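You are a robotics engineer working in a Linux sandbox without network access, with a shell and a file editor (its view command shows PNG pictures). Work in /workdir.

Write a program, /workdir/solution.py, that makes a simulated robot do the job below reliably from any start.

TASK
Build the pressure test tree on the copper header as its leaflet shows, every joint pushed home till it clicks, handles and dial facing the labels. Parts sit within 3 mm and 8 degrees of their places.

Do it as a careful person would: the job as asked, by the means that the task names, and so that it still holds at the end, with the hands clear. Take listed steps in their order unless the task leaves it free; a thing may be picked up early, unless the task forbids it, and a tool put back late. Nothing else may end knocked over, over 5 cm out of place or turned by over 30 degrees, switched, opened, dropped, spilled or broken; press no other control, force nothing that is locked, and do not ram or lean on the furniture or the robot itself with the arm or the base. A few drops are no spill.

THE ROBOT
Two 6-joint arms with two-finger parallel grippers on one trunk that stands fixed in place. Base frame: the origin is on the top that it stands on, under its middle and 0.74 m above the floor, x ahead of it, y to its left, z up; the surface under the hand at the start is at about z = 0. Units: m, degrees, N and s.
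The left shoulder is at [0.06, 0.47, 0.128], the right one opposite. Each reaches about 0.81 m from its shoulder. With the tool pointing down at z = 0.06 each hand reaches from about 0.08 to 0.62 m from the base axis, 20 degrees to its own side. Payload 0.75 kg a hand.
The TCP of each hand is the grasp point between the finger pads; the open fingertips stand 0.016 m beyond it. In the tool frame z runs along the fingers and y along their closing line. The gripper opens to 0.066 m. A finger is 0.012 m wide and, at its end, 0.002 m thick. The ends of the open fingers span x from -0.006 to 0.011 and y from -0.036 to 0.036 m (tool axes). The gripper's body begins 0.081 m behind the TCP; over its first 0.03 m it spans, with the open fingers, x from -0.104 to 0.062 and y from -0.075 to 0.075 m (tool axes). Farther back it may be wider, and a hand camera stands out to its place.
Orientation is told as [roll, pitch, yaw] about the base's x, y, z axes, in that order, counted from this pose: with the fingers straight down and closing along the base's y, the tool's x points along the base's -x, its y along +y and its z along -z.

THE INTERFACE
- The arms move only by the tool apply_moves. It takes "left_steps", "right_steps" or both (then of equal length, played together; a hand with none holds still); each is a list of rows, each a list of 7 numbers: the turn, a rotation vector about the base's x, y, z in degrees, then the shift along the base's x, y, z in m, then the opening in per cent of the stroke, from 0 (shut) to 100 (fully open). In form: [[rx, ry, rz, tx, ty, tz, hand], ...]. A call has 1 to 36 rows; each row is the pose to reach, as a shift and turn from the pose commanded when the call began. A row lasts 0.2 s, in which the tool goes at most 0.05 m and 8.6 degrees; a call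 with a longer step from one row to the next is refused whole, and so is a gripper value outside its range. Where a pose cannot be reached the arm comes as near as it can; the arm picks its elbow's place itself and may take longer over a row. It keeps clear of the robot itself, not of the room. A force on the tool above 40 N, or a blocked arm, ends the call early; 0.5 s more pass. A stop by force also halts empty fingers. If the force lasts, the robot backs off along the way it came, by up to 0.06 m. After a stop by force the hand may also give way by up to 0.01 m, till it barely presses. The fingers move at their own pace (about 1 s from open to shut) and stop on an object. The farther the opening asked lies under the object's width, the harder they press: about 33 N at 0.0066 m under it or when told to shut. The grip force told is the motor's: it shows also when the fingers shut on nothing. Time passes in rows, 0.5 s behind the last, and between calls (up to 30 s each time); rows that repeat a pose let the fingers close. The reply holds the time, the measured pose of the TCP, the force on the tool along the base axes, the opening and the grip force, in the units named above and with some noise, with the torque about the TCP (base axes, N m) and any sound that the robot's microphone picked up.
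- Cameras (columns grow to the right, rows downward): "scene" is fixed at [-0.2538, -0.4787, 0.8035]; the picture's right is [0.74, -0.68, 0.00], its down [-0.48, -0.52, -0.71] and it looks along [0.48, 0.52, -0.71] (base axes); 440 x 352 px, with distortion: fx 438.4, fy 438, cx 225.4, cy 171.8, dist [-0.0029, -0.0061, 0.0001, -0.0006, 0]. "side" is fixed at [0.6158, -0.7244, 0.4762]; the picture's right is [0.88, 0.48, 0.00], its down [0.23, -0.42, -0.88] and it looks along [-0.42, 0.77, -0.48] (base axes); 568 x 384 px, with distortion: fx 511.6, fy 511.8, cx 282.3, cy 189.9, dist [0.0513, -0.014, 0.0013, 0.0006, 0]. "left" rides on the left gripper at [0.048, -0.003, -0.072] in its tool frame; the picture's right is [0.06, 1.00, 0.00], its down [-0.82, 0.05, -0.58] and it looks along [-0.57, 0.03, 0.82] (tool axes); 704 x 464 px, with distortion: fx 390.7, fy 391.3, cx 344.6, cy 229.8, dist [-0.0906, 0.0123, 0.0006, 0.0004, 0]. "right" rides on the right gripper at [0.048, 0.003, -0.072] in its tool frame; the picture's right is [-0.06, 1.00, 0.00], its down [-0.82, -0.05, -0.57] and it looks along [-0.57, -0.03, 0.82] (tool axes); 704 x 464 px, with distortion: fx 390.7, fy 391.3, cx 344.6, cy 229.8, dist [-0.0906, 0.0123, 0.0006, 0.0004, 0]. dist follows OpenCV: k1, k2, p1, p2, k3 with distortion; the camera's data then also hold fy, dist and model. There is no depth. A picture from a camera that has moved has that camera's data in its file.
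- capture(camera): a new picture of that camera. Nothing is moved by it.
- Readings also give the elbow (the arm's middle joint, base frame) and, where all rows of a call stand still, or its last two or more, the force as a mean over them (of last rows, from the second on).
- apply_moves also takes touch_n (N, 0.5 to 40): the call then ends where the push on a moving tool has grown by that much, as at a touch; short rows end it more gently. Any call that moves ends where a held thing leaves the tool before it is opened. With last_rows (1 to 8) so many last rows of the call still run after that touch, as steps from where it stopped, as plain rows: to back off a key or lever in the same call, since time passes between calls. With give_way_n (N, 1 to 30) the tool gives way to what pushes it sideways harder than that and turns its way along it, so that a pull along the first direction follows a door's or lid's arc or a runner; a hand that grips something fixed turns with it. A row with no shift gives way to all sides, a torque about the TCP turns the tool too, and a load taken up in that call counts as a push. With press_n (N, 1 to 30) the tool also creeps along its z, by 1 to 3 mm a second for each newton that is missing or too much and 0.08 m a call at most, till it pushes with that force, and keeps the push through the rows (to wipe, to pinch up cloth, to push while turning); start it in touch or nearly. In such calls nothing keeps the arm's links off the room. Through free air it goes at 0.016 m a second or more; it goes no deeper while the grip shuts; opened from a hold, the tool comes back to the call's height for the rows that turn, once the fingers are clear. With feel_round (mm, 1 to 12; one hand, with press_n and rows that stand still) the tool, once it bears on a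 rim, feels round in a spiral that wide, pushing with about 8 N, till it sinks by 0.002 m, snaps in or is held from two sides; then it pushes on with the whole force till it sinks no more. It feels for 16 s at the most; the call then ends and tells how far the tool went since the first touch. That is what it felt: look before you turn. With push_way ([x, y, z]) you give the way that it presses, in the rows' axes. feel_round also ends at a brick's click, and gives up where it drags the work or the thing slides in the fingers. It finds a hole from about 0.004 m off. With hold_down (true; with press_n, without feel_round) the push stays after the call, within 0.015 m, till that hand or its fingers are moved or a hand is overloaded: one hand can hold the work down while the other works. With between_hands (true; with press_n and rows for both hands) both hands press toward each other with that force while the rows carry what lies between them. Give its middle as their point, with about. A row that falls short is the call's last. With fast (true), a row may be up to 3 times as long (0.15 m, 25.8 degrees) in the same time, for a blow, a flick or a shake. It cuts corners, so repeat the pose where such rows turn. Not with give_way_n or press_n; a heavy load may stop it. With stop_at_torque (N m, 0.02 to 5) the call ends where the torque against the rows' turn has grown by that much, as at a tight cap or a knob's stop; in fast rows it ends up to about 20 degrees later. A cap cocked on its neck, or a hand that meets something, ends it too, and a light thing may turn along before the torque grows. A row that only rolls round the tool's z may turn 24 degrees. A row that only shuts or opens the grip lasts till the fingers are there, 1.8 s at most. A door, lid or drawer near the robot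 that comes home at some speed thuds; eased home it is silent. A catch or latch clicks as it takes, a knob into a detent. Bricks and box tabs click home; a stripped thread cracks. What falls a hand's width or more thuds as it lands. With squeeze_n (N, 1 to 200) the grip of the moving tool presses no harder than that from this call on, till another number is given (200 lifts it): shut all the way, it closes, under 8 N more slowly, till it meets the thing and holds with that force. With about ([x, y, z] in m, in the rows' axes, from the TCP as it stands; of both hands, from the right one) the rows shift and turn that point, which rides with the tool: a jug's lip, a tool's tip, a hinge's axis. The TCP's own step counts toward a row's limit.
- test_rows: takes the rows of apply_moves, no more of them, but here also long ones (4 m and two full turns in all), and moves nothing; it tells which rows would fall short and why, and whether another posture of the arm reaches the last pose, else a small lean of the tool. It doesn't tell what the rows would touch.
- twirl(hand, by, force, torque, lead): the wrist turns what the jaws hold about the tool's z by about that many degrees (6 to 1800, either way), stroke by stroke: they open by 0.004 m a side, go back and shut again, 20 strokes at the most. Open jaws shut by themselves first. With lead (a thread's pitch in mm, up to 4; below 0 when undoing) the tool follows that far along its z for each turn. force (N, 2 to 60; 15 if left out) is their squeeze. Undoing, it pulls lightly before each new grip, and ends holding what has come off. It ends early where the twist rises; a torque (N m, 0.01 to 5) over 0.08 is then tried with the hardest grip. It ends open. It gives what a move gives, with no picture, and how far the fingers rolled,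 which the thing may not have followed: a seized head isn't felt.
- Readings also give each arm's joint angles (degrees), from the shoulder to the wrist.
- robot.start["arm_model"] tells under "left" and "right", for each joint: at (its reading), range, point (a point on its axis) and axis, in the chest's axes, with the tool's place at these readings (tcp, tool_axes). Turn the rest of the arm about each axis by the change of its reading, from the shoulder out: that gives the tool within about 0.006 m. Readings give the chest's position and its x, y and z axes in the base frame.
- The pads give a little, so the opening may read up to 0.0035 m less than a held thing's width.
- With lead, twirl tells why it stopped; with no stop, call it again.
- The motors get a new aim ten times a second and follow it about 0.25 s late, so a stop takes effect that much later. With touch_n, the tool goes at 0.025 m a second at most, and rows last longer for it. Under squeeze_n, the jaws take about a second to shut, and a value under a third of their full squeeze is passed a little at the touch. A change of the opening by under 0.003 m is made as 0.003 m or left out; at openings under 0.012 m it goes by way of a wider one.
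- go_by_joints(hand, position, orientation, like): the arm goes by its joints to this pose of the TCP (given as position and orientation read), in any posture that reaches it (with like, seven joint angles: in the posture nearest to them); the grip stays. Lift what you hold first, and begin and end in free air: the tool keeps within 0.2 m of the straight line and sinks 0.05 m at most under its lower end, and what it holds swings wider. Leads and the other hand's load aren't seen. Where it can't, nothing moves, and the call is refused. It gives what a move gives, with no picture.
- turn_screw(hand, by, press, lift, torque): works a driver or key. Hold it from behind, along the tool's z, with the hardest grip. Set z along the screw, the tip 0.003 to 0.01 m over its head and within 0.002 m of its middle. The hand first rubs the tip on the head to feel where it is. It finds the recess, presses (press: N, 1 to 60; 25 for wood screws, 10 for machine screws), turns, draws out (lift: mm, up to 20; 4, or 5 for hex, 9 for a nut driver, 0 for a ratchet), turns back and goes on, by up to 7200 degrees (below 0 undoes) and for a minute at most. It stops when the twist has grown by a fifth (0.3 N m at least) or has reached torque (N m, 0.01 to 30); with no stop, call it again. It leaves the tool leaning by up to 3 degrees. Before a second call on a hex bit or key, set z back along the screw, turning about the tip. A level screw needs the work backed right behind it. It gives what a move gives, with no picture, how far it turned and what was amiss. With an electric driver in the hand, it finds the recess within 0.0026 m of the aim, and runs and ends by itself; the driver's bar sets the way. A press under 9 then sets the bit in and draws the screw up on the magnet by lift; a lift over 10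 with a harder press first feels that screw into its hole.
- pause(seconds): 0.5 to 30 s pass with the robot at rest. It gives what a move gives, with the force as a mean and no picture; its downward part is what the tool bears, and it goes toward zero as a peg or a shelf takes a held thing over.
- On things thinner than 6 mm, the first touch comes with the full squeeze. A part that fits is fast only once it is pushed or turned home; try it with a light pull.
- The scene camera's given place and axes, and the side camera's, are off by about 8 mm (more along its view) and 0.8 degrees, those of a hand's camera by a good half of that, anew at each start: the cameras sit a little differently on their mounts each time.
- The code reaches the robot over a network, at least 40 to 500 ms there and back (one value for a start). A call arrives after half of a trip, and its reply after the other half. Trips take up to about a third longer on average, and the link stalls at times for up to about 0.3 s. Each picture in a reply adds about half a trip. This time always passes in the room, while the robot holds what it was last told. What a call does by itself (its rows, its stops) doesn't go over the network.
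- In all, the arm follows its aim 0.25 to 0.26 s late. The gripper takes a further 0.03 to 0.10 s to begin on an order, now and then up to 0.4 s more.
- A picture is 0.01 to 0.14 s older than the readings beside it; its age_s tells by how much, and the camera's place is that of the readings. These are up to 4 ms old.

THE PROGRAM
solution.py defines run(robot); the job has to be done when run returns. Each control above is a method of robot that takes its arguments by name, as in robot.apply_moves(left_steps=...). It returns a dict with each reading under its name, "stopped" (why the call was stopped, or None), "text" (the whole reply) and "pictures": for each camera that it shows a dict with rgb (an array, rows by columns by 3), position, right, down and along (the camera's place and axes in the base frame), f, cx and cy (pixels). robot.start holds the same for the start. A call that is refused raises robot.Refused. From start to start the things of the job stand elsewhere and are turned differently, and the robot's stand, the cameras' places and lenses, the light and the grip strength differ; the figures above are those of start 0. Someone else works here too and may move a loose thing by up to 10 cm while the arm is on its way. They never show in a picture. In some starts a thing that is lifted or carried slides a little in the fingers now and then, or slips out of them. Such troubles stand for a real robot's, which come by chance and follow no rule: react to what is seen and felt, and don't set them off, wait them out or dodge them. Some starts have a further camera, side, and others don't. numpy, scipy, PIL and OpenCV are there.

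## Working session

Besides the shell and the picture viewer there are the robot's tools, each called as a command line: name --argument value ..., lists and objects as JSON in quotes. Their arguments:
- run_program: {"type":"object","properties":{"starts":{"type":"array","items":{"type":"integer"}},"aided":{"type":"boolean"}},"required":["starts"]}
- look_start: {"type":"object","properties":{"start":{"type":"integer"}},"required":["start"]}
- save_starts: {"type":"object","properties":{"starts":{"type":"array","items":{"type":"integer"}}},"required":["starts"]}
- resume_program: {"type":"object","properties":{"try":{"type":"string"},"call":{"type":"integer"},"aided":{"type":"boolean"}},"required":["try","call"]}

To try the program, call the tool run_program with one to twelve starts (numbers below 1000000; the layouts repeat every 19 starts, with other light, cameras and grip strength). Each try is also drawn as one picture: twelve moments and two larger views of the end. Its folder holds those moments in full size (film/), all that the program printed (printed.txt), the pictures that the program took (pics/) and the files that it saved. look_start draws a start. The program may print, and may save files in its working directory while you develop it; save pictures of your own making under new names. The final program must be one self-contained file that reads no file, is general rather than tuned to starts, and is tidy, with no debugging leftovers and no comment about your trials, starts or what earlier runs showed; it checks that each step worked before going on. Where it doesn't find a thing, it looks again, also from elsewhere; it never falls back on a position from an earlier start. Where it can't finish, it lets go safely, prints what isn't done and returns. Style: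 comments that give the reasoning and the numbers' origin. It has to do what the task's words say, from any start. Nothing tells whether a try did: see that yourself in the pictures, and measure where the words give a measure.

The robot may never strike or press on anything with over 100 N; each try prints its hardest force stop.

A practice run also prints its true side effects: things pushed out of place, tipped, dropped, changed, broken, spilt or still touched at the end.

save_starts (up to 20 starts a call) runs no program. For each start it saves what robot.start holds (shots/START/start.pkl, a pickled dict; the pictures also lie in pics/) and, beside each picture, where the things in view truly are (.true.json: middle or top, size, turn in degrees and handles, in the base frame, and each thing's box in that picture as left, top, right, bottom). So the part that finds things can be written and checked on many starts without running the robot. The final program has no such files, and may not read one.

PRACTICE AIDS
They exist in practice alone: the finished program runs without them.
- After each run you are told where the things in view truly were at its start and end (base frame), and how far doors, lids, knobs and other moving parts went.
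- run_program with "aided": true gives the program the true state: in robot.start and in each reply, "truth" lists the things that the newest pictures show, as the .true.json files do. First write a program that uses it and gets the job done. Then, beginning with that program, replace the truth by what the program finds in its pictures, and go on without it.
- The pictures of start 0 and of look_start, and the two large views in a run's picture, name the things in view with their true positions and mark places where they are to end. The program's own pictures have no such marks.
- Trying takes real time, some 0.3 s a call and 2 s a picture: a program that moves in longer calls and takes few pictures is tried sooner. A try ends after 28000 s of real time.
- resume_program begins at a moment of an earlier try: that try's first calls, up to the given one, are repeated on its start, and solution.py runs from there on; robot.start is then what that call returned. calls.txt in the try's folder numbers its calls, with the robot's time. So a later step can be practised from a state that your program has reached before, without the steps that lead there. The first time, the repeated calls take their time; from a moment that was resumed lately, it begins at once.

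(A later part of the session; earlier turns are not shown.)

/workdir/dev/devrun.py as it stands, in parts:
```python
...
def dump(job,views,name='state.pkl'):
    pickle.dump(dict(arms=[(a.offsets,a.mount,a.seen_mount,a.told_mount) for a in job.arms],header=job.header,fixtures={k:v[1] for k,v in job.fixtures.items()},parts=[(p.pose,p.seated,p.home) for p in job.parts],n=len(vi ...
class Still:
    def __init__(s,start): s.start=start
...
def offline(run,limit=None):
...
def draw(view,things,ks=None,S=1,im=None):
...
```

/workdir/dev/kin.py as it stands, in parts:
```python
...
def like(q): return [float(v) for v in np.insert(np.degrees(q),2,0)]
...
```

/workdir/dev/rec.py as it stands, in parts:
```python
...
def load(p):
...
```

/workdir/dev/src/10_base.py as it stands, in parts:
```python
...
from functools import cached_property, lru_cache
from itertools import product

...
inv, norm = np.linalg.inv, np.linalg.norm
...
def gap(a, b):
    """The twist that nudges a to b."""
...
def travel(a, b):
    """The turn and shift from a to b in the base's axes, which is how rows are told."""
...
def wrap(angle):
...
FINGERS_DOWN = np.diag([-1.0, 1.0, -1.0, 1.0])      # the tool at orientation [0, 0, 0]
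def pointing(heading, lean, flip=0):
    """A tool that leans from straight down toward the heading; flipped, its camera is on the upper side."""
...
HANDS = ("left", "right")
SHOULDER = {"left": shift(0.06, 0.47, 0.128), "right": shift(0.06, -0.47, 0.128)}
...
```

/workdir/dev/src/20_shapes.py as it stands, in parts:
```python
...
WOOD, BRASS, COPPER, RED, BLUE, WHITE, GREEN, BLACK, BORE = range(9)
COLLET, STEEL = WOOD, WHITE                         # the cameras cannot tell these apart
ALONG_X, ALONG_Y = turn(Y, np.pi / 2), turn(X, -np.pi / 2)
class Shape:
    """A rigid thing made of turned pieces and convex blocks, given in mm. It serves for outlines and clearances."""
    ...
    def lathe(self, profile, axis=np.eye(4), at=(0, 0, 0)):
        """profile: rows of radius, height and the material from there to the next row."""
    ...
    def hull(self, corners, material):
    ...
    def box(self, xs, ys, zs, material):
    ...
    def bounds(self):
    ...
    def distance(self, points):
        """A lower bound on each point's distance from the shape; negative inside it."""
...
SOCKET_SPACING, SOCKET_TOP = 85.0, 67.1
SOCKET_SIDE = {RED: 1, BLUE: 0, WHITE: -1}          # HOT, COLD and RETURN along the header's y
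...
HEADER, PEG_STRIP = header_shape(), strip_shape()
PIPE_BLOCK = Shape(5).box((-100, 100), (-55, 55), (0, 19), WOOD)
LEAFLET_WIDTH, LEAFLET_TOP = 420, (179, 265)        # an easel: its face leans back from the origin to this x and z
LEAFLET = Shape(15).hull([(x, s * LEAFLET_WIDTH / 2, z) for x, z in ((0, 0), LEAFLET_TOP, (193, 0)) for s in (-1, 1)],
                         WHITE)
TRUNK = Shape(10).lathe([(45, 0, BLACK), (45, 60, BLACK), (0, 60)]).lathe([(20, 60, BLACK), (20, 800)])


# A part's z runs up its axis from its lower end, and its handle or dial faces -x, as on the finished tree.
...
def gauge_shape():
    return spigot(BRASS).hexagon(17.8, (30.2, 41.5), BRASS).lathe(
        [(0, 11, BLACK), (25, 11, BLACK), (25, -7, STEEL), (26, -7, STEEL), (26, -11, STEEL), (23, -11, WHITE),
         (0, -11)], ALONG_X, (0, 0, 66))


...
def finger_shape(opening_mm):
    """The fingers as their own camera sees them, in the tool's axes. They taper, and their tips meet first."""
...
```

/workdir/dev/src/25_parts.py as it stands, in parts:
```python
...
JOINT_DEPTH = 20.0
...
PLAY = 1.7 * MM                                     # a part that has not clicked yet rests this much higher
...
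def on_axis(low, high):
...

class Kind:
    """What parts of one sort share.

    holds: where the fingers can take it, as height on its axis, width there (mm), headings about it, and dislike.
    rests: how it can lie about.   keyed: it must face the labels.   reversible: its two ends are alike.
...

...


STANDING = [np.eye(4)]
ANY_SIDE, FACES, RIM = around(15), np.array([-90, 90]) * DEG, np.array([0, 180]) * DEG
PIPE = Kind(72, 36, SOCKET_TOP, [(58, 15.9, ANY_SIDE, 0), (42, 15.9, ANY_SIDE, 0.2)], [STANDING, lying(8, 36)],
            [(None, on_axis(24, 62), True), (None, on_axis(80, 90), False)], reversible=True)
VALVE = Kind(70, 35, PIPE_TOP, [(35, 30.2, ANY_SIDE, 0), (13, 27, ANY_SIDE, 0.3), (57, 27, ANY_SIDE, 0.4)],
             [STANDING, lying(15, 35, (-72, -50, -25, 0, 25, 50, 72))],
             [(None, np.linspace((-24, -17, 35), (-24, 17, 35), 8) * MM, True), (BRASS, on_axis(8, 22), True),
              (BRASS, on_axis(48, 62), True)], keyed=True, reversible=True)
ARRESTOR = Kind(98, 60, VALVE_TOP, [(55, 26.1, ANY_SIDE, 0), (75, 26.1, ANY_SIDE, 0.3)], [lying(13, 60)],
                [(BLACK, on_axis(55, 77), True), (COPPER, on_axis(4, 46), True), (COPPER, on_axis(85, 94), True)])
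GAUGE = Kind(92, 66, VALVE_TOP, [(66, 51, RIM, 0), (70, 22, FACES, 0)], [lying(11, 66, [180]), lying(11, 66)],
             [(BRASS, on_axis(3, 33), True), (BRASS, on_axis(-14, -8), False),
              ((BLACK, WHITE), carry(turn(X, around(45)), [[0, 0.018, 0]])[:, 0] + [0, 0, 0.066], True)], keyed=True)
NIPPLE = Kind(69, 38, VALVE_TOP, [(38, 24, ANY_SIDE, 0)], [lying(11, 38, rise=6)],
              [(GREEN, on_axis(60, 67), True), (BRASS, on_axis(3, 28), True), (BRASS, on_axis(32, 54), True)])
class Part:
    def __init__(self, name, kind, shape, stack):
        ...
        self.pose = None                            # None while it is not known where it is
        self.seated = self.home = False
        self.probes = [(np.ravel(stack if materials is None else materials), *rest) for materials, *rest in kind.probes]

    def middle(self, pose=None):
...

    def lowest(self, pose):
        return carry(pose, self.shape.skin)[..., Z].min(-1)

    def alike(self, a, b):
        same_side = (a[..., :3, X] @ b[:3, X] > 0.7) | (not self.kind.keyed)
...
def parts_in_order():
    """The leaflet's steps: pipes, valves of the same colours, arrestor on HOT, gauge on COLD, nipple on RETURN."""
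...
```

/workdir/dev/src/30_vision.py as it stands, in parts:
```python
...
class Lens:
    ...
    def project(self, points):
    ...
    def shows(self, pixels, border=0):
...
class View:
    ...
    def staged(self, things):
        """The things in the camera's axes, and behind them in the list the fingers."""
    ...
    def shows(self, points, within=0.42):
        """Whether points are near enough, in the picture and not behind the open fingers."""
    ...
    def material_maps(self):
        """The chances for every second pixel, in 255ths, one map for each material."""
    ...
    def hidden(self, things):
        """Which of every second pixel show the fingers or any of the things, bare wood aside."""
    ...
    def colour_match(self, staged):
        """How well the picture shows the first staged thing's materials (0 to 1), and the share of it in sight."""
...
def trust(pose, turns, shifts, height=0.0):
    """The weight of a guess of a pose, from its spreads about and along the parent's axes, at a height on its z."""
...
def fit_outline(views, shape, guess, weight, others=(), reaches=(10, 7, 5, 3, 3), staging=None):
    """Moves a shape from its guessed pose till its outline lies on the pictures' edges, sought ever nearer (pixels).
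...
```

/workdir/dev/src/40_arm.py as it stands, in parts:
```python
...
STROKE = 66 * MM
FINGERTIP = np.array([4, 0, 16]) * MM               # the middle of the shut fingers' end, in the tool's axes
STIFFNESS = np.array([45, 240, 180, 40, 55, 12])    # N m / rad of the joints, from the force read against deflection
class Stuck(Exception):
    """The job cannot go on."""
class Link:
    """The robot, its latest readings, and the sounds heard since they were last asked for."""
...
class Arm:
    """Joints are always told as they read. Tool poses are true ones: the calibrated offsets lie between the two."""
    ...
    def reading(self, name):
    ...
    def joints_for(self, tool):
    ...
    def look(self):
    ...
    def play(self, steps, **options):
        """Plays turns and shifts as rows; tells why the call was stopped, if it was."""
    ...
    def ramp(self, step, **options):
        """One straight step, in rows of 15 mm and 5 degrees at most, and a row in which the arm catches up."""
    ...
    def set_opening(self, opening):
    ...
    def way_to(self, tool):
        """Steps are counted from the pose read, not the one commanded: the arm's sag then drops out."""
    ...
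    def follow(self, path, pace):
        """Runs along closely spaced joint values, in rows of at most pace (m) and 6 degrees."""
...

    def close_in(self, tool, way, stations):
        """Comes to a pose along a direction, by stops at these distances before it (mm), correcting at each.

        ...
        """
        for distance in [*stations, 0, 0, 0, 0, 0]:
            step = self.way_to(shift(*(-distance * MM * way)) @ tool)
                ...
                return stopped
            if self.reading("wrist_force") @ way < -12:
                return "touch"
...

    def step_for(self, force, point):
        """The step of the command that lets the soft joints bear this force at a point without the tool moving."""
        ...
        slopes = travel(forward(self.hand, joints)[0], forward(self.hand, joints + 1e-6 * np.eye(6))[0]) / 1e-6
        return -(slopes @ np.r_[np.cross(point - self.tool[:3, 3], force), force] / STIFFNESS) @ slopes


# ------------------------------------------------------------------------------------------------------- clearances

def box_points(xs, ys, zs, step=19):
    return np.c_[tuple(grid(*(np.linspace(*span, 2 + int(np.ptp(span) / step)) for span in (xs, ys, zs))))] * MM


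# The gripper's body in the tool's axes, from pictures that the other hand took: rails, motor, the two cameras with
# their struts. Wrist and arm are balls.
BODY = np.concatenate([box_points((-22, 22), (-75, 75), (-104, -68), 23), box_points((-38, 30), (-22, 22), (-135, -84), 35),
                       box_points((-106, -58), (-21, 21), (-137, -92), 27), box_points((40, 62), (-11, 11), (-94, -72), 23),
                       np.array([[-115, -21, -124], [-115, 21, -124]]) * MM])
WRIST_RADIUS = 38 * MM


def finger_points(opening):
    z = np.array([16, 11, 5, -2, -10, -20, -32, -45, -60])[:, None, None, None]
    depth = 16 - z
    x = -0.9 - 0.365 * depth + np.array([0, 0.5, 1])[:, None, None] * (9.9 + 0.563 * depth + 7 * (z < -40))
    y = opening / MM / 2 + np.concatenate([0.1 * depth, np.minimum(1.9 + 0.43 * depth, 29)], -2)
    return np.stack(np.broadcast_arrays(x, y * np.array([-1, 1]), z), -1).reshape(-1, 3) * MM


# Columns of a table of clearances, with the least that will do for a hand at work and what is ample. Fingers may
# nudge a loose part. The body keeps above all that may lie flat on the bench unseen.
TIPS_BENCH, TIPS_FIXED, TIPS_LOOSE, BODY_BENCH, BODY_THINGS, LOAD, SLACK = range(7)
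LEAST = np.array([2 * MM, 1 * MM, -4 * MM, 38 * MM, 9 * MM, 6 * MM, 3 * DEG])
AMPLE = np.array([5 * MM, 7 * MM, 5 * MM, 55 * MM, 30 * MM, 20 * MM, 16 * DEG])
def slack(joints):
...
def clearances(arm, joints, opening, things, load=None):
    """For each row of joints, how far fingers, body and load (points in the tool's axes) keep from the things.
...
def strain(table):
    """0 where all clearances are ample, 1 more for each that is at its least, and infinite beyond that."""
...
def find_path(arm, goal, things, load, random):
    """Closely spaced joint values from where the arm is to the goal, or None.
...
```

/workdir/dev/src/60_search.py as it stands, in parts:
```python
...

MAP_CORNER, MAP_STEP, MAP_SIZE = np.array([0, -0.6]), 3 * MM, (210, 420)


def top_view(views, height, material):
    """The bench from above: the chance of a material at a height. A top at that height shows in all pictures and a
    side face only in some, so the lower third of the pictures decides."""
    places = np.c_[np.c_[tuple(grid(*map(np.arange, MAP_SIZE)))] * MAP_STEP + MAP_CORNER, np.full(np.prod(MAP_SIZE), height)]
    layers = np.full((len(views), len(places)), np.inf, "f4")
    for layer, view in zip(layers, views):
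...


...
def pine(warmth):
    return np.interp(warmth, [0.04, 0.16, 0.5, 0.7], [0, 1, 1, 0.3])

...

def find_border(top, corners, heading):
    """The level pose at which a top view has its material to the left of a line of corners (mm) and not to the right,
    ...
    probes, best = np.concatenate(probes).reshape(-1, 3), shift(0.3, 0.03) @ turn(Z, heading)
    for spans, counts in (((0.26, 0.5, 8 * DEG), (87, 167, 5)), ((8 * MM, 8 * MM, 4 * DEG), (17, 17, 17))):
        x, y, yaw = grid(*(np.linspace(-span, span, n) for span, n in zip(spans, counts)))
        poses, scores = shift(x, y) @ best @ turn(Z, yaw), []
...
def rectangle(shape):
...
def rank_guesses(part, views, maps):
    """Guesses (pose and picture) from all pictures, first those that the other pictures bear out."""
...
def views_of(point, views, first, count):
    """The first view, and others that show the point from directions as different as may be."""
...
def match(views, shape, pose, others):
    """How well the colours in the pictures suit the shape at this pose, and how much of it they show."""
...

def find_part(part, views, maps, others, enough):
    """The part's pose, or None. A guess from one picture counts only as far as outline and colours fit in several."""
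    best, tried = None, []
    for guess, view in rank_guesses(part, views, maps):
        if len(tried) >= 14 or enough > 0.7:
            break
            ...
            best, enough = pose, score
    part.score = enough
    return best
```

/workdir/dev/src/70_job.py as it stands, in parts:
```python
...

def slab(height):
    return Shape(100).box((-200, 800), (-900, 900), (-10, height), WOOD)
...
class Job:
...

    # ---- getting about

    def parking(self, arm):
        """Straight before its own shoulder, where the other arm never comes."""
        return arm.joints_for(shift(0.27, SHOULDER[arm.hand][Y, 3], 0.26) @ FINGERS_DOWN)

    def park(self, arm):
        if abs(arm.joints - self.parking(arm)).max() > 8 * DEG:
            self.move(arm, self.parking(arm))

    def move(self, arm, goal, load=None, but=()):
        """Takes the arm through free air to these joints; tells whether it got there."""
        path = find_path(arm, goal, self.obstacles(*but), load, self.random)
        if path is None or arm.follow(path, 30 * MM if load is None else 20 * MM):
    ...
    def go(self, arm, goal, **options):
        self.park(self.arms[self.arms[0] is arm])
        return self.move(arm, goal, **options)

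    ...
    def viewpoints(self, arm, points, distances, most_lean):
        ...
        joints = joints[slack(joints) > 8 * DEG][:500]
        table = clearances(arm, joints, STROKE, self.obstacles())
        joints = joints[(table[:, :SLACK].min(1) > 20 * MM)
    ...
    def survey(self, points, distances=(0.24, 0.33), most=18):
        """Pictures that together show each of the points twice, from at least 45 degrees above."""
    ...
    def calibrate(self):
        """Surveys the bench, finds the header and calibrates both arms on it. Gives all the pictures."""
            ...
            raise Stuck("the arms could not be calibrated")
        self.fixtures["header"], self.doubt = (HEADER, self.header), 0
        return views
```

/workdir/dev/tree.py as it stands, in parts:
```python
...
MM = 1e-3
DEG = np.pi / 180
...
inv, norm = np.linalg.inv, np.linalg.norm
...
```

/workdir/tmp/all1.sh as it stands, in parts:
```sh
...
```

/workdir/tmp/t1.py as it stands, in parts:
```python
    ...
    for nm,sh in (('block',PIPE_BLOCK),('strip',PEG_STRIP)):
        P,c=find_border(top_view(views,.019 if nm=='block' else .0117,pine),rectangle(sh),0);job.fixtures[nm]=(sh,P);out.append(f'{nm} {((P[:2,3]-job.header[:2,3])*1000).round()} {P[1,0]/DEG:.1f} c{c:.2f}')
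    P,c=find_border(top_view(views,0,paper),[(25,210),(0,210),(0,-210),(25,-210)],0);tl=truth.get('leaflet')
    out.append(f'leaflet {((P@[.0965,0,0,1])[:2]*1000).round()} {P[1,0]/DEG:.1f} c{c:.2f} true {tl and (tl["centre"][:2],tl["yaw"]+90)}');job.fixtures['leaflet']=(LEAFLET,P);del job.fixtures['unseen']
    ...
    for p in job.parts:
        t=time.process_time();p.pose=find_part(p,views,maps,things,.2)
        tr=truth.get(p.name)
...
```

```bash
cd /workdir/dev; export OMP_NUM_THREADS=1 OPENBLAS_NUM_THREADS=1
python - <<'E'
p='/workdir/dev/src/25_parts.py';s=open(p).read()
s=s.replace('''class Kind:''','''def ring(axis, radius, height):
    return (shift(z=height) @ turn(axis, around(45)))[:, :3] @ [0, radius, 0, 1] * MM


class Kind:''')
s=s.replace("carry(turn(X, around(45)), [[0, 0.018, 0]])[:, 0] + [0, 0, 0.066]","ring(X, 18, 66)")
s=s.replace("[(None, on_axis(24, 62), True), (None, on_axis(80, 90), False)], reversible=True)","[(None, on_axis(24, 62), True), (None, on_axis(80, 90), False), (None, ring(Z, 19, 45), False)],\n            reversible=True)")
open(p,'w').write(s)
p='/workdir/dev/src/60_search.py';s=open(p).read()
s=s.replace("np.interp(warmth, [0.04, 0.16, 0.5, 0.7], [0, 1, 1, 0.3])","np.interp(warmth, [-0.1, 0.3, 0.5, 0.7], [0, 1, 1, 0.5])")
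s=s.replace("def find_border(top, corners, heading):","def find_border(top, corners, heading, skew):")
s=s.replace("(((0.26, 0.5, 8 * DEG), (87, 167, 5)), ((8 * MM, 8 * MM, 4 * DEG), (17, 17, 17)))","(((0.26, 0.5, skew), (87, 167, 5)), ((8 * MM, 8 * MM, skew / 2), (17, 17, 17)))")
s=s.replace("x, y, yaw = grid(*(np.linspace(-span, span, n) for span, n in zip(spans, counts)))","x, y, yaw = grid(*(np.unique(np.linspace(-span, span, n)) for span, n in zip(spans, counts)))")
s=s.replace("def find_part(part, views, maps, others, enough):","def find_part(part, views, maps, others, enough, hints=()):")
s=s.replace('''    for guess, view in rank_guesses(part, views, maps):''','''    hinted = [(pose, view) for pose in hints for view in [view for view in views if view.shows(part.middle(pose))][:1]]
    for guess, view in hinted + rank_guesses(part, views, maps):''')
s=s.replace("if len(tried) >= 14 or enough > 0.7:","if len(tried) >= 20 or enough > 0.65:")
open(p,'w').write(s)
p='/workdir/dev/src/20_shapes.py';s=open(p).read()
s=s.replace("LEAFLET_WIDTH, LEAFLET_TOP","BLOCK_HOLES = shift(*grid([-70 * MM, 0, 70 * MM], [32.7 * MM, -32.7 * MM]))\nLEAFLET_WIDTH, LEAFLET_TOP",1)
open(p,'w').write(s)
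p='/workdir/tmp/t1.py';s=open(p).read()
s=s.replace("P,c=find_border(top_view(views,.019 if nm=='block' else .0117,pine),rectangle(sh),0)","""top=top_view(views,.019 if nm=='block' else .0117,pine)
        if nm=='strip': top[PIPE_BLOCK.distance(carry(inv(P),np.c_[np.c_[tuple(grid(*map(np.arange,MAP_SIZE)))]*MAP_STEP+MAP_CORNER,np.zeros(top.size)])).reshape(MAP_SIZE)<.02]=.25
        P,c=find_border(top,rectangle(sh),job.header[1,0],0)""").replace("(25,-210)],0)","(25,-210)],0,12*DEG)").replace("things,.2)","things,.2,job.fixtures['block'][1]@BLOCK_HOLES if p.kind is PIPE else ())")
open(p,'w').write(s)
E
./build.sh; bash /workdir/tmp/all1.sh tmp/t1.py | sed 's/ true.*//; s/; rv.*gg/ gg/;s/; nn.*//' | paste - -
cat > /workdir/tmp/t3.py <<'E'
import sys; sys.path.insert(0,'/workdir/dev');sys.path.insert(0,'/workdir/tmp')
from devrun import *
from mont import mont
ims=[]
def crop(v,th,pt,S=2,R=75):
    im=draw(v,th,[0],S);u=(v.lens.project(carry(inv(v.camera),[pt]))[0]*S).astype(int);im=cv2.copyMakeBorder(im,*[R*S]*4,0);return im[u[1]:u[1]+2*R*S,u[0]:u[0]+2*R*S]
for run,k in (('017_start25',7),('017_start28',7),('017_start28',8)):
    job,views,truth=offline(run);fx,ps=pickle.load(open(f'/workdir/runs/{run}/found.pkl','rb'));p=job.parts[k];B=(PIPE_BLOCK,fx['block']);P=ps[k]
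    sv=[v for v in views if v.shows(p.middle(P))];sv=views_of(p.middle(P),views,sv[0],5)
    ims+=[crop(v,[(p.shape,P),B],(P@[0,0,.045,1])[:3]) for v in sv]
cv2.imwrite('/workdir/tmp/a.png',mont(ims,5))
E
python /workdir/tmp/t3.py
```

```text
016_start0 block [ -10. -225.] -0.3 c0.41 strip [ -9. 204.] -0.3 c0.32 leaflet [572.  55.] 2.2 c0.76	    rp 0.89 2 1s; bp 0.85 1 0s; wp 0.78 1 2s gg 0.25 40 3s
016_start8 block [ -10. -225.] 0.2 c0.45 strip [-10. 201.] 0.2 c0.39 leaflet [554.  33.] 0.0 c0.93	    rp 0.85 1 1s; bp 0.72 1 1s; wp 0.66 2 3s gg 0.41 1 5s
017_start20 block [ -13. -224.] -0.4 c0.40 strip [ -9. 203.] -0.4 c0.36 leaflet [580.  70.] 1.5 c0.77	    rp 0.88 2 1s; bp 0.71 2 1s; wp 0.85 1 2s gg 0.47 3 2s
017_start21 block [  -8. -224.] 0.6 c0.44 strip [-13. 201.] 0.6 c0.38 leaflet [593. 206.] 1.5 c0.87	    rp 0.84 2 0s; bp 0.93 2 0s; wp 0.71 3 2s gg 0.41 2 4s
017_start22 block [  -7. -223.] 0.4 c0.31 strip [-11. 202.] 0.4 c0.34 leaflet [594.  57.] 0.7 c0.88	    rp 0.79 2 1s; bp 0.70 2 1s; wp 0.65 1 3s gg 0.45 4 3s
017_start23 block [  -8. -224.] 0.5 c0.40 strip [-11. 201.] 0.5 c0.35 leaflet [589. -43.] 0.7 c0.90	    rp 0.82 2 0s; bp 0.92 3 0s; wp 0.64 2 2s gg 0.41 3 3s
017_start24 block [ -12. -225.] -0.2 c0.47 strip [-10. 203.] -0.2 c0.36 leaflet [593.  -1.] 0.0 c0.92	    rp 0.81 2 1s; bp 0.84 2 0s; wp 0.70 1 3s gg 0.41 2 2s
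017_start25 block [  -8. -224.] 0.5 c0.26 strip [-12. 203.] 0.5 c0.34 leaflet [578.  52.] 0.0 c0.80	    rp 0.87 3 1s; bp 0.90 2 0s; wp 0.81 2 3s gg 0.34 4 3s
017_start26 block [  25. -224.] 0.1 c0.26 strip [-11. 201.] 0.1 c0.33 leaflet [539. 185.] 0.0 c0.93	    rp 0.88 1 1s; bp 0.75 2 1s; wp 0.90 1 3s gg 0.47 2 3s
017_start28 block [ -12. -225.] 0.1 c0.41 strip [-11. 202.] 0.1 c0.41 leaflet [575. 146.] -1.5 c0.87	    rp 0.73 2 1s; bp 0.66 1 1s; wp 0.74 1 2s gg 0.36 0 2s
017_start29 block [ -12. -226.] -0.3 c0.42 strip [ -9. 203.] -0.3 c0.32 leaflet [580. -30.] 2.2 c0.72	    rp 0.82 2 0s; bp 0.88 2 0s; wp 0.51 2 2s gg 0.38 1 3s
017_start30 block [  -8. -226.] 0.2 c0.43 strip [-11. 202.] 0.2 c0.38 leaflet [586.  54.] 0.7 c0.86	    rp 0.89 1 1s; bp 0.90 1 0s; wp 0.72 1 2s gg 0.51 1 3s
017_start31 block [ -11. -224.] 0.0 c0.37 strip [-10. 202.] 0.0 c0.33 leaflet [568.  73.] 3.0 c0.76	    rp 0.86 2 0s; bp 0.78 3 0s; wp 0.76 1 2s gg 0.47 2 2s
017_start33 block [ -10. -224.] 0.0 c0.36 strip [-10. 204.] 0.0 c0.33 leaflet [587. -52.] -0.7 c0.85	    rp 0.89 2 0s; bp 0.90 1 0s; wp 0.66 2 2s gg 0.53 0 2s
```

View /workdir/tmp/a.png

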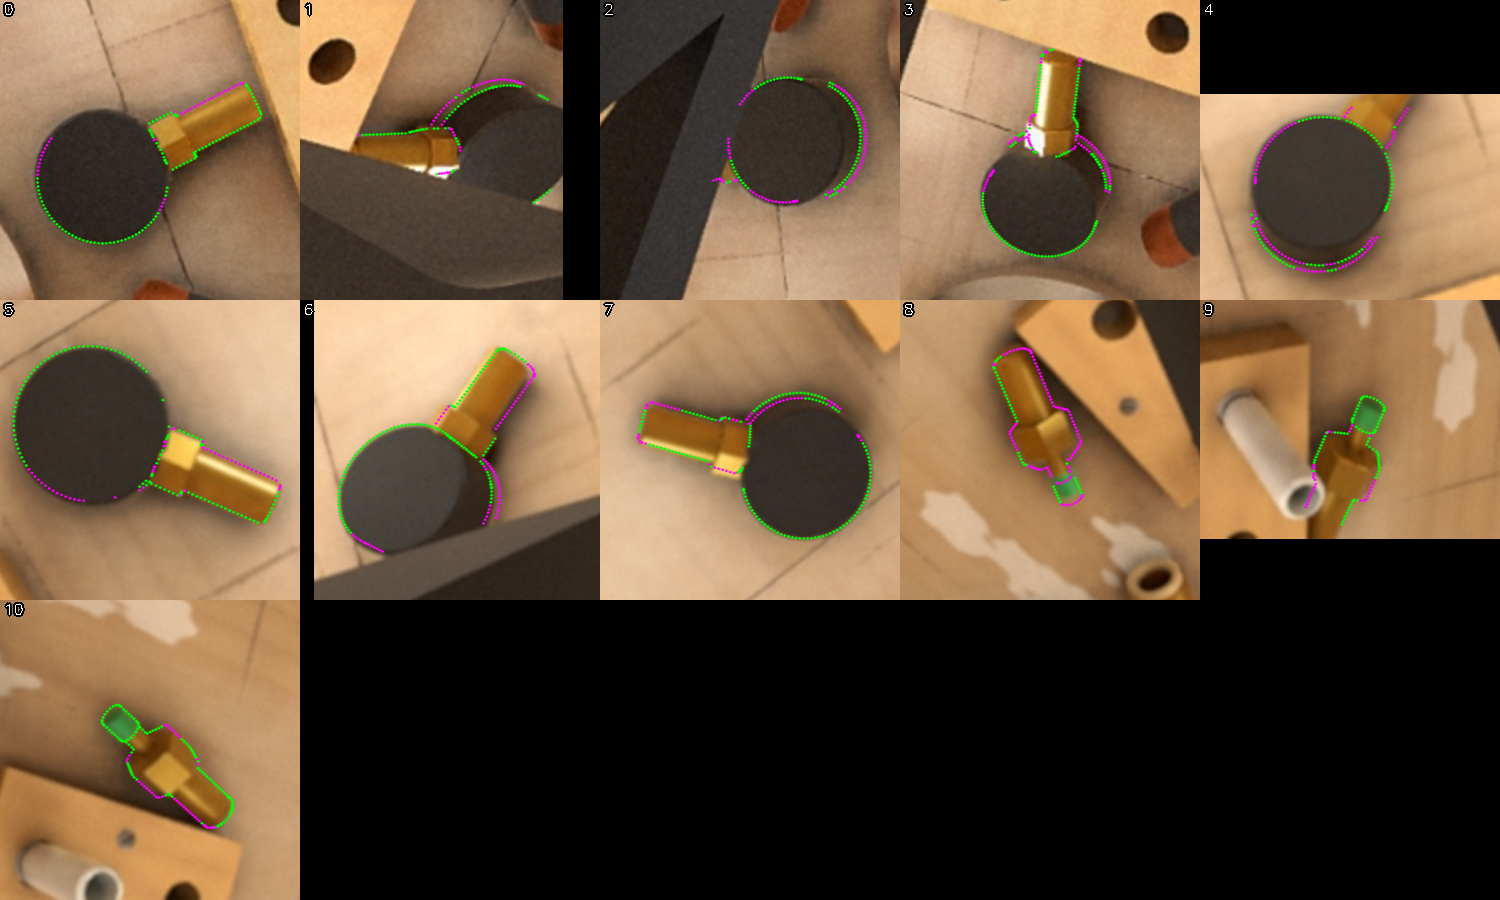

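```bash
cd /workdir/dev; export OMP_NUM_THREADS=1 OPENBLAS_NUM_THREADS=1
python - <<'E'
p='/workdir/dev/src/20_shapes.py';s=open(p).read()
s=s.replace("""        [(0, 11, BLACK), (25, 11, BLACK), (25, -7, STEEL), (26, -7, STEEL), (26, -11, STEEL), (23, -11, WHITE),
         (0, -11)], ALONG_X, (0, 0, 66))""","""        [(0, 11, BLACK), (25, 11, BLACK), (25, -11, WHITE), (0, -11)], ALONG_X, (0, 0, 66))""")
s=s.replace("TRUNK = Shape(10).lathe([(45, 0, BLACK), (45, 60, BLACK), (0, 60)]).lathe([(20, 60, BLACK), (20, 800)])",
"""TRUNK = Shape(10).lathe([(45, 0, BLACK), (45, 60, BLACK), (0, 60)]).lathe([(20, 60, BLACK), (20, 800)])
for at in (60, 470, 0), (60, -470, 0):              # the arms' feet
    TRUNK.lathe([(105, 0, BLACK), (105, 12, BLACK), (0, 12)], at=at).lathe([(62, 12, BLACK), (62, 85, BLACK), (0, 85)], at=at)""")
open(p,'w').write(s)
p='/workdir/dev/src/25_parts.py';s=open(p).read()
s=s.replace("holds: where the fingers can take it, as height on its axis, width there (mm), headings about it, and dislike.","holds: where the fingers can take it: height on its axis, width there (mm), dislike, and perhaps the only headings.")
s=s.replace("ANY_SIDE, FACES, RIM = around(15), np.array([-90, 90]) * DEG, np.array([0, 180]) * DEG","FACES, RIM = np.array([-90, 90]) * DEG, np.array([0, 180]) * DEG")
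s=s.replace("[(58, 15.9, ANY_SIDE, 0), (42, 15.9, ANY_SIDE, 0.2)]","[(54, 15.9, 0), (42, 15.9, 0.2)]")
s=s.replace("[(35, 30.2, ANY_SIDE, 0), (13, 27, ANY_SIDE, 0.3), (57, 27, ANY_SIDE, 0.4)]","[(35, 30.2, 0), (54, 27, 0.1), (60, 27, 0.3), (13, 27, 0.4)]")
s=s.replace("[(55, 26.1, ANY_SIDE, 0), (75, 26.1, ANY_SIDE, 0.3)]","[(52, 26.1, 0), (67, 26.1, 0.1), (82, 26.1, 0.5), (12, 15.9, 2)]")
s=s.replace("[(66, 51, RIM, 0), (70, 22, FACES, 0)]","[(66, 51, 0, RIM), (68, 22, 0, FACES), (34, 19, 0.6, RIM), (12, 15.9, 2)]")
s=s.replace("[(38, 24, ANY_SIDE, 0)]","[(38, 24, 0), (12, 15.9, 2), (63, 9.7, 2)]")
s=s.replace('''    def lowest(self, pose):
        return carry(pose, self.shape.skin)[..., Z].min(-1)

''','''    def ends_up(self, pose):
        """The pose, and for a part whose ends are alike also the one that tells the other end as its upper."""
        return [pose, pose @ shift(z=self.kind.length) @ turn(X, np.pi)][:1 + self.kind.reversible]

''')
open(p,'w').write(s)
E
cat > src/65_plan.py <<'E'
# --------------------------------------------------------------------------------------------------------- planning

STAND_OFF = 60 * MM                                 # a hand comes and goes this far along its fingers
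LIFT = 45 * MM                                      # a part is lifted this far, which also clears its socket by 25 mm
UP = np.array([0, 0, 1.0])
GRIP_SPOT = 3 * MM                                  # the middle of the pads lies at this x in the tool


def grasps(part, pose, leans):
    """Tool poses in the part's frame, with width, opening and dislike. At no lean the tool points down the axis."""
    found, down = [], np.arctan2(-pose[Z, Y], -pose[Z, X])
    for height, width, dislike, *headings in part.kind.holds:
        heading, lean, flip, depth, spare = grid(headings[0] if headings else down + around(15), np.multiply(leans, DEG),
                                                 (0, 1), np.array([5, 9, 13]) * MM, np.array([8, 15]) * MM)
        tool = shift(z=height * MM) @ pointing(heading, lean, flip) @ shift(-GRIP_SPOT, 0, depth - FINGERTIP[Z])
        # Shallow grips may squeeze a round part out, and tight openings may land on it. Held along its axis, a part
        # touches only the very tips and can rock between them.
        dislike = dislike + 0.6 * ((13 * MM - depth) / (8 * MM)) ** 2 + 0.9 * (spare < 10 * MM) + 0.3 * np.cos(lean) ** 2
        found.append((tool, np.full(len(tool), width * MM), np.minimum(width * MM + spare, STROKE), dislike))
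    return [np.concatenate(column) for column in zip(*found)]


def fits_fingers(part, tools, widths, openings):
    """Whether the fingers can come, and shut though 2 mm astray, without meeting a handle, shoulder or the like."""
    skin, fits = carry(inv(tools), part.shape.skin), np.ones(len(tools), bool)
    astray = np.array([[2, 0, -2], [-2, 0, -2]]) * MM
    coming = np.outer([0, 12, 24, 36], UP) * MM
    for values, shifts, least in ((widths, astray, -1.4 * MM), (openings, coming, 2.5 * MM)):
        for value in np.unique(values):
            points = skin[values == value][:, None] + shifts[:, None]
            distance = finger_shape(round(value / MM, 1)).distance(points.reshape(-1, 3))
            fits[values == value] &= distance.reshape(len(points), -1).min(1) > least
    return fits & (skin[..., Z].min(1) > BODY[:, Z].max() + 8 * MM)


def with_ways(tools, back=STAND_OFF, lift=LIFT):
    """Each tool pose, followed by those on the way back along the fingers and on the way up."""
    return np.stack([tools, tools @ shift(z=-back / 4), tools @ shift(z=-back), shift(z=lift) @ tools], 1)


def joint_strain(arm, tools):
    """The strain that the joints' ranges alone put on each row of tool poses; a wrist must not flip within a row."""
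    joints = arm.joints_for(tools)
    table = np.tile(AMPLE, (len(tools), 1))
    table[:, SLACK] = np.where(abs(np.diff(joints, axis=1)).max((1, 2)) < 45 * DEG, slack(joints).min(1), 0)
    return strain(table)


def room_strain(arm, tools, openings, things):
    """The strain that the bench and the things add to that."""
    joints, openings = arm.joints_for(tools), np.broadcast_to(openings, len(tools))
    table = np.zeros((len(tools), len(LEAST)))
    for opening in np.unique(openings):
        rows = clearances(arm, joints[openings == opening].reshape(-1, 6), opening, things)
        table[openings == opening] = rows.reshape(-1, tools.shape[1], len(LEAST)).min(1)
    table[:, SLACK] = AMPLE[SLACK]
    return strain(table)


def cheapest(costs, more, most=3000):
    """The least total, and its index, of known costs and further ones that are slow to reckon."""
    order = np.argsort(costs)[:min(most, np.isfinite(costs).sum())]
    best = np.inf, None
    for batch in np.array_split(order, len(order) // 100 + 1):
        if not len(batch) or costs[batch[0]] > best[0] - 0.05:
            break
        totals = costs[batch] + more(batch)
        if totals.min() < best[0]:
            best = totals.min(), batch[totals.argmin()]
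    return best


def seat_choices(part, place):
    """Poses of a part in its socket, and their dislike: a keyed part that is set in askew must be turned later."""
    yaws = around(15)
    return shift(z=PLAY) @ place @ turn(Z, yaws), part.kind.keyed * (yaws != 0) * (1.2 + abs(yaws) / np.pi)


class Pick:
    def __init__(self, arm, cost, pose, grasp, width, opening):
        self.arm, self.cost, self.pose, self.grasp, self.width, self.opening = arm, cost, pose, grasp, width, opening


def possible_picks(arm, part, pose, leans, things):
    """The grasps with which the arm can take the part where it is, with width, opening and cost."""
    tools, widths, openings, costs = grasps(part, pose, leans)
    pointing_down = -(pose @ tools)[:, Z, Z]
    costs = costs + np.where(pointing_down > (-0.1 if abs(pose[Z, Z]) > 0.7 else 0.4), 0, np.inf)
    for test in (lambda i: joint_strain(arm, with_ways(pose @ tools[i])),
                 lambda i: np.where(carry(pose @ tools[i], [FINGERTIP])[:, 0, Z] > LEAST[TIPS_BENCH], 0, np.inf),
                 lambda i: room_strain(arm, with_ways(pose @ tools[i])[:, :2], openings[i], things),
                 lambda i: np.where(fits_fingers(part, tools[i], widths[i], openings[i]), 0, np.inf)):
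        left = np.flatnonzero(np.isfinite(costs))
        for batch in np.array_split(left, len(left) // 400 + 1) if len(left) else ():
            costs[batch] += test(batch)
    left = np.argsort(costs)[:min(np.isfinite(costs).sum(), 600)]
    return tools[left], widths[left], openings[left], costs[left]


def plan_pick(arm, part, pose, place, things):
    """The best pick from which the part can go straight into its place, and the best of any; each may be None."""
    direct, any_pick = [], []
    for told in part.ends_up(pose):
        if told[Z, Z] < -0.7 and part.kind.reversible:
            continue
        tools, widths, openings, costs = possible_picks(arm, part, told, (0, 15, 30, 45, 60, 75, 90, 105, 120), things)
        if not len(costs):
            continue
        best = (costs + 2 * (1 + (told @ tools)[:, Z, Z])).argmin()     # upright tools can lay it down most freely
        any_pick.append(Pick(arm, costs[best], told, tools[best], widths[best], openings[best]))
        seats, dislikes = seat_choices(part, place)
        i, j = grid(np.arange(len(tools)), np.arange(len(seats)))
        ways = with_ways(seats[j] @ tools[i])
        cost, k = cheapest(costs[i] + dislikes[j] + joint_strain(arm, ways),
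                           lambda k: room_strain(arm, ways[k], openings[i[k]], things))
        if k is not None:
            direct.append(Pick(arm, cost, told, tools[i[k]], widths[i[k]], openings[i[k]]))
    return best_of(direct), best_of(any_pick)


def best_of(picks):
    return min(filter(None, picks), key=lambda pick: pick.cost, default=None)


def plan_seat(arm, part, held, opening, place, things):
    """The best pose in its socket for a part that lies so in the hand, or None."""
    seats, dislikes = seat_choices(part, place)
    ways = with_ways(seats @ inv(held))
    swing = abs(arm.joints_for(ways[:, -1]) - arm.joints).max(1)
    _, k = cheapest(dislikes + 0.15 * swing + joint_strain(arm, ways), lambda k: room_strain(arm, ways[k], opening, things))
    return None if k is None else seats[k]


def plan_twist(arm, part, pose, angle, things):
    """The best pick for turning a seated part by the angle or a share of it, and the angle that it allows."""
    tools, widths, openings, costs = possible_picks(arm, part, pose, (0, 10, 20, 30, 45, 60), things)
    if not len(costs):
        return None, 0
    angles = np.array([angle * share for share in (1, 0.75, 0.5, 0.3)] + [(angle - 2 * np.pi * np.sign(angle)) * share
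                                                                          for share in (1, 0.7, 0.5)])
    angles = angles[(abs(angles) < 200 * DEG) & (abs(wrap(angle - angles)) < abs(angle))]
    i, j = grid(np.arange(len(tools)), np.arange(len(angles)))
    arc = pose @ turn(Z, np.outer(angles[j], np.linspace(0, 1, 9))) @ tools[i, None]
    ways = np.concatenate([arc, arc[:, -1:] @ shift(z=-STAND_OFF)], 1)
    rest = abs(wrap(angle - angles))
    cost, k = cheapest(costs[i] + (2 * (rest > DEG) + rest + 0.1 * abs(angles))[j] + joint_strain(arm, ways),
                       lambda k: room_strain(arm, ways[k], openings[i[k]], things))
    if k is None:
        return None, 0
    return Pick(arm, cost, pose, tools[i[k]], widths[i[k]], openings[i[k]]), angles[j[k]]


def plan_press(arm, top, things):
    """The cost of the best pose with the shut fingertips on a point, and that pose."""
    heading, lean, roll = grid(around(30), np.array([0, 10, 20, 30]) * DEG, around(30))
    tools = shift(*top) @ pointing(heading, lean) @ turn(Z, roll) @ shift(*-FINGERTIP)
    ways = with_ways(tools, lift=-10 * MM)
    cost, k = cheapest((lean / (25 * DEG)) ** 2 + 0.1 * abs(arm.joints_for(tools)[:, 5]) + joint_strain(arm, ways),
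                       lambda k: room_strain(arm, ways[k][:, :3], 20 * MM, things))
    return cost, None if k is None else tools[k]


def rest_choices(arm, part, held, opening, near, things):
    """Poses on free spots of the bench in which the arm can let the part go, the best and nearest first."""
    spots = BENCH[(BENCH[:, X] > 0.1) & (BENCH[:, X] < 0.47)][::3]
    room = np.min([shape.distance(carry(inv(pose), spots * [1, 1, 0] + [0, 0, 10 * MM])) - margin
                   for shape, pose, _, margin in things], 0)
    spots = spots[room > 62 * MM]
    spots = spots[np.argsort(norm(spots - near, axis=1))[::2]]
    rests = np.array([rest for rests in part.kind.rests if rests is not STANDING for rest in rests])
    if not part.kind.keyed:
        rests = rests @ turn(Z, around(20))
    rests = rests[np.argsort((rests @ inv(held))[:, Z, Z])[:1]]
    tips = carry(rests @ inv(held), finger_points(opening))[..., Z].min()
    spot, yaw = grid(np.arange(len(spots)), around(30))
    poses = shift(*spots[spot, :2].T, max(2 * MM, 3 * MM - tips)) @ turn(Z, yaw) @ rests
    ways = with_ways(poses @ inv(held))
    costs = joint_strain(arm, ways) + 4 * norm(spots[spot] - near, axis=1)
    order = np.argsort(costs)[:min(np.isfinite(costs).sum(), 600)]
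    if not len(order):
        return poses[order]
    costs = costs[order] + room_strain(arm, ways[order], opening, things)
    return poses[order[np.argsort(costs)[:np.isfinite(costs).sum()]]]


E
python - <<'E'
p='/workdir/dev/src/70_job.py';s=open(p).read()
a=s.index('def slab(height)');b=s.index('    # ---- getting about')
s=s[:a]+'''# Where the bench has not been surveyed, the hands keep over all that can stand on it (pipes: 72 mm), and before a
# leaflet that is taken to run along its whole far side, from 0.4 m on. Both reach from y = 0 to the right.
UNSEEN_PARTS = Shape(300).box((-200, 800), (-1800, 0), (-10, 85), WOOD)
UNSEEN_LEAFLET = Shape(300).hull([(400 + x, y, z) for x, z in ((0, 0), LEAFLET_TOP, (400, 0), (400, LEAFLET_TOP[1]))
                                  for y in (-1800, 0)], WHITE)
# The bench ends at stud walls. The left one can be as near as the left arm's foot allows, and is 0.63 m from the header.
SIDE_WALL = Shape(300).box((-400, 900), (0, 200), (0, 900), WOOD)
BACK_WALL = Shape(300).box((690, 900), (-900, 900), (0, 900), WOOD)
PARKED_ARM = Shape(100).box((-60, 390), (-80, 80), (240, 600), BLACK)
PARKING = {"left": shift(0.27, 0.45, 0.27), "right": shift(0.27, -0.47, 0.27)}
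BENCH = np.c_[tuple(grid(np.arange(0.05, 0.56, 0.02), np.arange(-0.5, 0.51, 0.02), [0.015]))]


class Bench:
    """What is known of the bench, and how the arms get about on it and look at it."""

    def __init__(self, robot):
        self.link = Link(robot)
        self.arms = [Arm(self.link, hand) for hand in HANDS]
        self.parts = parts_in_order()
        self.fixtures = {"trunk": (TRUNK, np.eye(4))}
        self.bounds = [(UNSEEN_PARTS, shift(y=0.9)), (UNSEEN_LEAFLET, shift(y=0.9)), (SIDE_WALL, shift(y=0.575)),
                       (BACK_WALL, np.eye(4))]
        self.doubt = 30 * MM                        # how far from its reading a hand may be, till it is calibrated
        self.header = None
        self.random = np.random.default_rng(0)

    def scenery(self, *but):
        """Shapes and poses of all that is known to show in pictures."""
        return [*self.fixtures.values(),
                *((part.shape, part.pose) for part in self.parts if part.pose is not None and part not in but)]

    def obstacles(self, arm, *but):
        parked = (PARKED_ARM, shift(y=PARKING[self.other(arm).hand][Y, 3]))
        loose = [part.shape for part in self.parts if not part.seated]
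        return [(shape, pose, shape in loose, self.doubt + 8 * MM * (shape in (LEAFLET, TRUNK)))
                for shape, pose in [*self.scenery(*but), *self.bounds, parked]]

'''+s[b:]
s=s.replace('''    def parking(self, arm):
        """Straight before its own shoulder, where the other arm never comes."""
        return arm.joints_for(shift(0.27, SHOULDER[arm.hand][Y, 3], 0.26) @ FINGERS_DOWN)

    def park(self, arm):
        if abs(arm.joints - self.parking(arm)).max() > 8 * DEG:
            self.move(arm, self.parking(arm))
''','''    def other(self, arm):
        return self.arms[self.arms[0] is arm]

    def park(self, arm):
        """Before its own shoulder, out of the other arm's way."""
        joints = arm.joints_for(PARKING[arm.hand] @ FINGERS_DOWN)
        return abs(arm.joints - joints).max() < 8 * DEG or self.move(arm, joints)
''')
s=s.replace("find_path(arm, goal, self.obstacles(*but)","find_path(arm, goal, self.obstacles(arm, *but)").replace("STROKE, self.obstacles())","STROKE, self.obstacles(arm))")
s=s.replace('''        self.park(self.arms[self.arms[0] is arm])
        return self.move(arm, goal, **options)''','''        return self.park(self.other(arm)) and self.move(arm, goal, **options)''')
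s=s.replace('''        self.fixtures["header"], self.doubt = (HEADER, self.header), 0
        return views
''','''        self.fixtures["header"], self.doubt = (HEADER, self.header), 0
        return views

    def find_fixtures(self, views):
        """Finds the pipes' block and the peg strip, which are screwed down square to the header, and the leaflet."""
        heading, side = np.arctan2(self.header[Y, X], self.header[X, X]), self.header[Y, 3]
        for name, shape in (("block", PIPE_BLOCK), ("strip", PEG_STRIP)):
            top = top_view(views, shape.hulls[0][2][:, Z].max(), pine)
            for known, pose in self.fixtures.values():
                top[known.distance(carry(inv(pose), MAP_PLACES)).reshape(MAP_SIZE) < 12 * MM] = pine(0)
            pose, contrast = find_border(top, rectangle(shape), heading, 0)
            if contrast > 0.12:
                self.fixtures[name] = shape, pose
        # Beyond 0.5 m to the header's right stands another job, which is not surveyed.
        self.bounds[0] = UNSEEN_PARTS, shift(y=side - 0.5)
        self.bounds[2] = SIDE_WALL, shift(y=max(0.575, side + 0.62))
        half = LEAFLET_WIDTH / 2
        pose, contrast = find_border(top_view(views, 0, paper), [(25, half), (0, half), (0, -half), (25, -half)],
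                                     heading, 12 * DEG)
        if contrast > 0.5:
            self.fixtures["leaflet"] = LEAFLET, pose
            self.bounds[1] = UNSEEN_LEAFLET, shift(y=side - 0.48)

    def find_parts(self, views, parts):
        """Seeks the parts, first for clear finds, which then hide what lies behind them, then for weaker ones."""
        for enough in (0.55, 0.35):
            missing = [part for part in parts if part.pose is None]
            maps = [view.material_maps() * ~view.hidden(self.scenery()) for view in views if missing]
            for part in missing:
                holes = self.fixtures["block"][1] @ BLOCK_HOLES if part.kind is PIPE and "block" in self.fixtures else ()
                part.pose = find_part(part, views, maps, self.scenery(), enough, holes)

    def centre_block(self):
        """Three pipes in a row of its holes tell the block's place better than its faint edges do."""
        pipes = [part.pose[:3, 3] for part in self.parts if part.kind is PIPE and part.pose is not None]
        if "block" in self.fixtures and len(pipes) == 3:
            pose = self.fixtures["block"][1]
            x, y, _ = carry(inv(pose), pipes).T
            if np.ptp(y) < 8 * MM:
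                self.fixtures["block"] = PIPE_BLOCK, pose @ shift(x.mean(), y.mean() - np.sign(y.mean()) * BLOCK_HOLES[0, Y, 3])

    def search(self, part, last_seen):
        """Looks for a part with new pictures: near where it was, then all over the bench, then from nearer by."""
        near = BENCH if last_seen is None else BENCH[norm((BENCH - last_seen)[:, :2], axis=1) < 0.17]
        for points, distances, most in ((near, (0.24, 0.33), 6 if near is not BENCH else 18), (BENCH, (0.24, 0.36), 18),
                                        (BENCH, (0.18, 0.26), 30)):
            self.find_parts(self.survey(points, distances, most), [part])
            if part.pose is not None:
                return
        raise Stuck(f"the {part.name} was not found")
''')
open(p,'w').write(s)
p='/workdir/dev/src/60_search.py';s=open(p).read()
s=s.replace("(210, 420)\n","(210, 420)\nMAP_PLACES = np.c_[np.c_[tuple(grid(*map(np.arange, MAP_SIZE)))] * MAP_STEP + MAP_CORNER, np.zeros(np.prod(MAP_SIZE))]\n")
s=s.replace("    places = np.c_[np.c_[tuple(grid(*map(np.arange, MAP_SIZE)))] * MAP_STEP + MAP_CORNER, np.full(np.prod(MAP_SIZE), height)]\n","    places = MAP_PLACES + [0, 0, height]\n")
s=s.replace("    part.score = enough\n","")
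open(p,'w').write(s)
E
cat > src/80_work.py <<'E'
# ---------------------------------------------------------------------------------------------------------- the job

FACING = 2.5 * DEG                                  # a third of what is allowed; a part cannot be turned once it has clicked
EMPTY = 5 * MM                                      # the thinnest hold is 9.7 mm wide


def note(*words):
    pass


class Job(Bench):
    def place(self, part):
        """Where the part belongs."""
        return self.header @ shift(0, SOCKET_SIDE[part.stack] * SOCKET_SPACING * MM, part.kind.mouth - JOINT_DEPTH * MM)

    def yaw(self, part):
        turned = inv(self.header) @ part.pose
        return np.arctan2(turned[Y, X], turned[X, X])

    # ---- measuring

    def sight(self, view, part, guess, turns, shifts):
        """The part's pose in a close picture, if it is about where it was guessed; else None."""
        others = self.scenery(part)
        pose, _, found, length = fit_outline([view], part.shape, guess, trust(guess, turns, shifts, part.kind.middle),
                                             others, (18, 14, 10, 7, 5, 3, 3))
        colours, _ = match([view], part.shape, pose, others)
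        note("sight", part.name, travel(guess, pose), found, length, colours)
        return pose if found * np.sqrt(colours) > 0.4 and length > 25 else None

    def check_bench(self, view, part):
        """Measures a loose part anew, and those beside it: someone may have moved them."""
        for other in self.parts:
            if (other is not part and other.pose is not None and not other.seated and view.shows(other.middle())
                    and norm(other.middle() - part.middle()) < 0.1
                    and match([view], other.shape, other.pose, self.scenery(other))[1] > 0.6):
                pose = self.sight(view, other, other.pose, 2 * DEG, 2 * MM)
                other.pose = other.pose if pose is None else pose
        return self.sight(view, part, part.pose, 3 * DEG, np.array([4, 4, 2]) * MM)

    def check_socket(self, view, part):
        """Measures a part that should stand in its socket, and notes whether it does."""
        place = self.place(part)
        pose = self.sight(view, part, part.pose, np.array([1.5, 1.5, 12]) * DEG, np.array([1.5, 1.5, 4]) * MM)
        part.pose, part.seated = pose, False
        if pose is not None:
            x, y, z = (inv(place) @ pose)[:3, 3]
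            part.seated = np.hypot(x, y) < 6 * MM and z < 11 * MM and pose[Z, Z] > np.cos(10 * DEG)
            note("socket", x / MM, y / MM, z / MM, self.yaw(part) / DEG)

    def in_hand(self, view, part, guess, spot):
        """The held part's pose in the tool, or None. The pads keep it centred, but let it slide and swing between them."""
        to_camera, others = inv(view.arm.mount), view.staged(self.scenery(part))

        def staging(pose):
            return [(part.shape, to_camera @ pose), *others]

        def fit(start):
            weight = trust(start, np.array([4, 7, 4]) * DEG, np.array([4, 0.7, 4]) * MM, spot)
            weight[2, :] = weight[:, 2] = 0
            weight[2, 2] = (10 * DEG) ** -2
            pose, _, found, length = fit_outline([view], part.shape, start, weight, (), (22, 16, 12, 8, 5, 3, 3), staging)
            return found * np.sqrt(view.colour_match(staging(pose))[0]) * (length > 25), pose

        score, pose = fit(guess)
        if score < 0.55:
            pivot = shift(*carry(guess, [[0, 0, spot]])[0])
            starts = [pivot @ turn(Y, swing * DEG) @ inv(pivot) @ guess @ shift(z=slide * MM)
                      for swing in (-40, -20, 0, 20, 40) for slide in (-12, 0, 12)]
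            score, pose = max([(score, pose), *map(fit, starts)], key=lambda result: result[0])
        note("in hand", travel(guess, pose), score)
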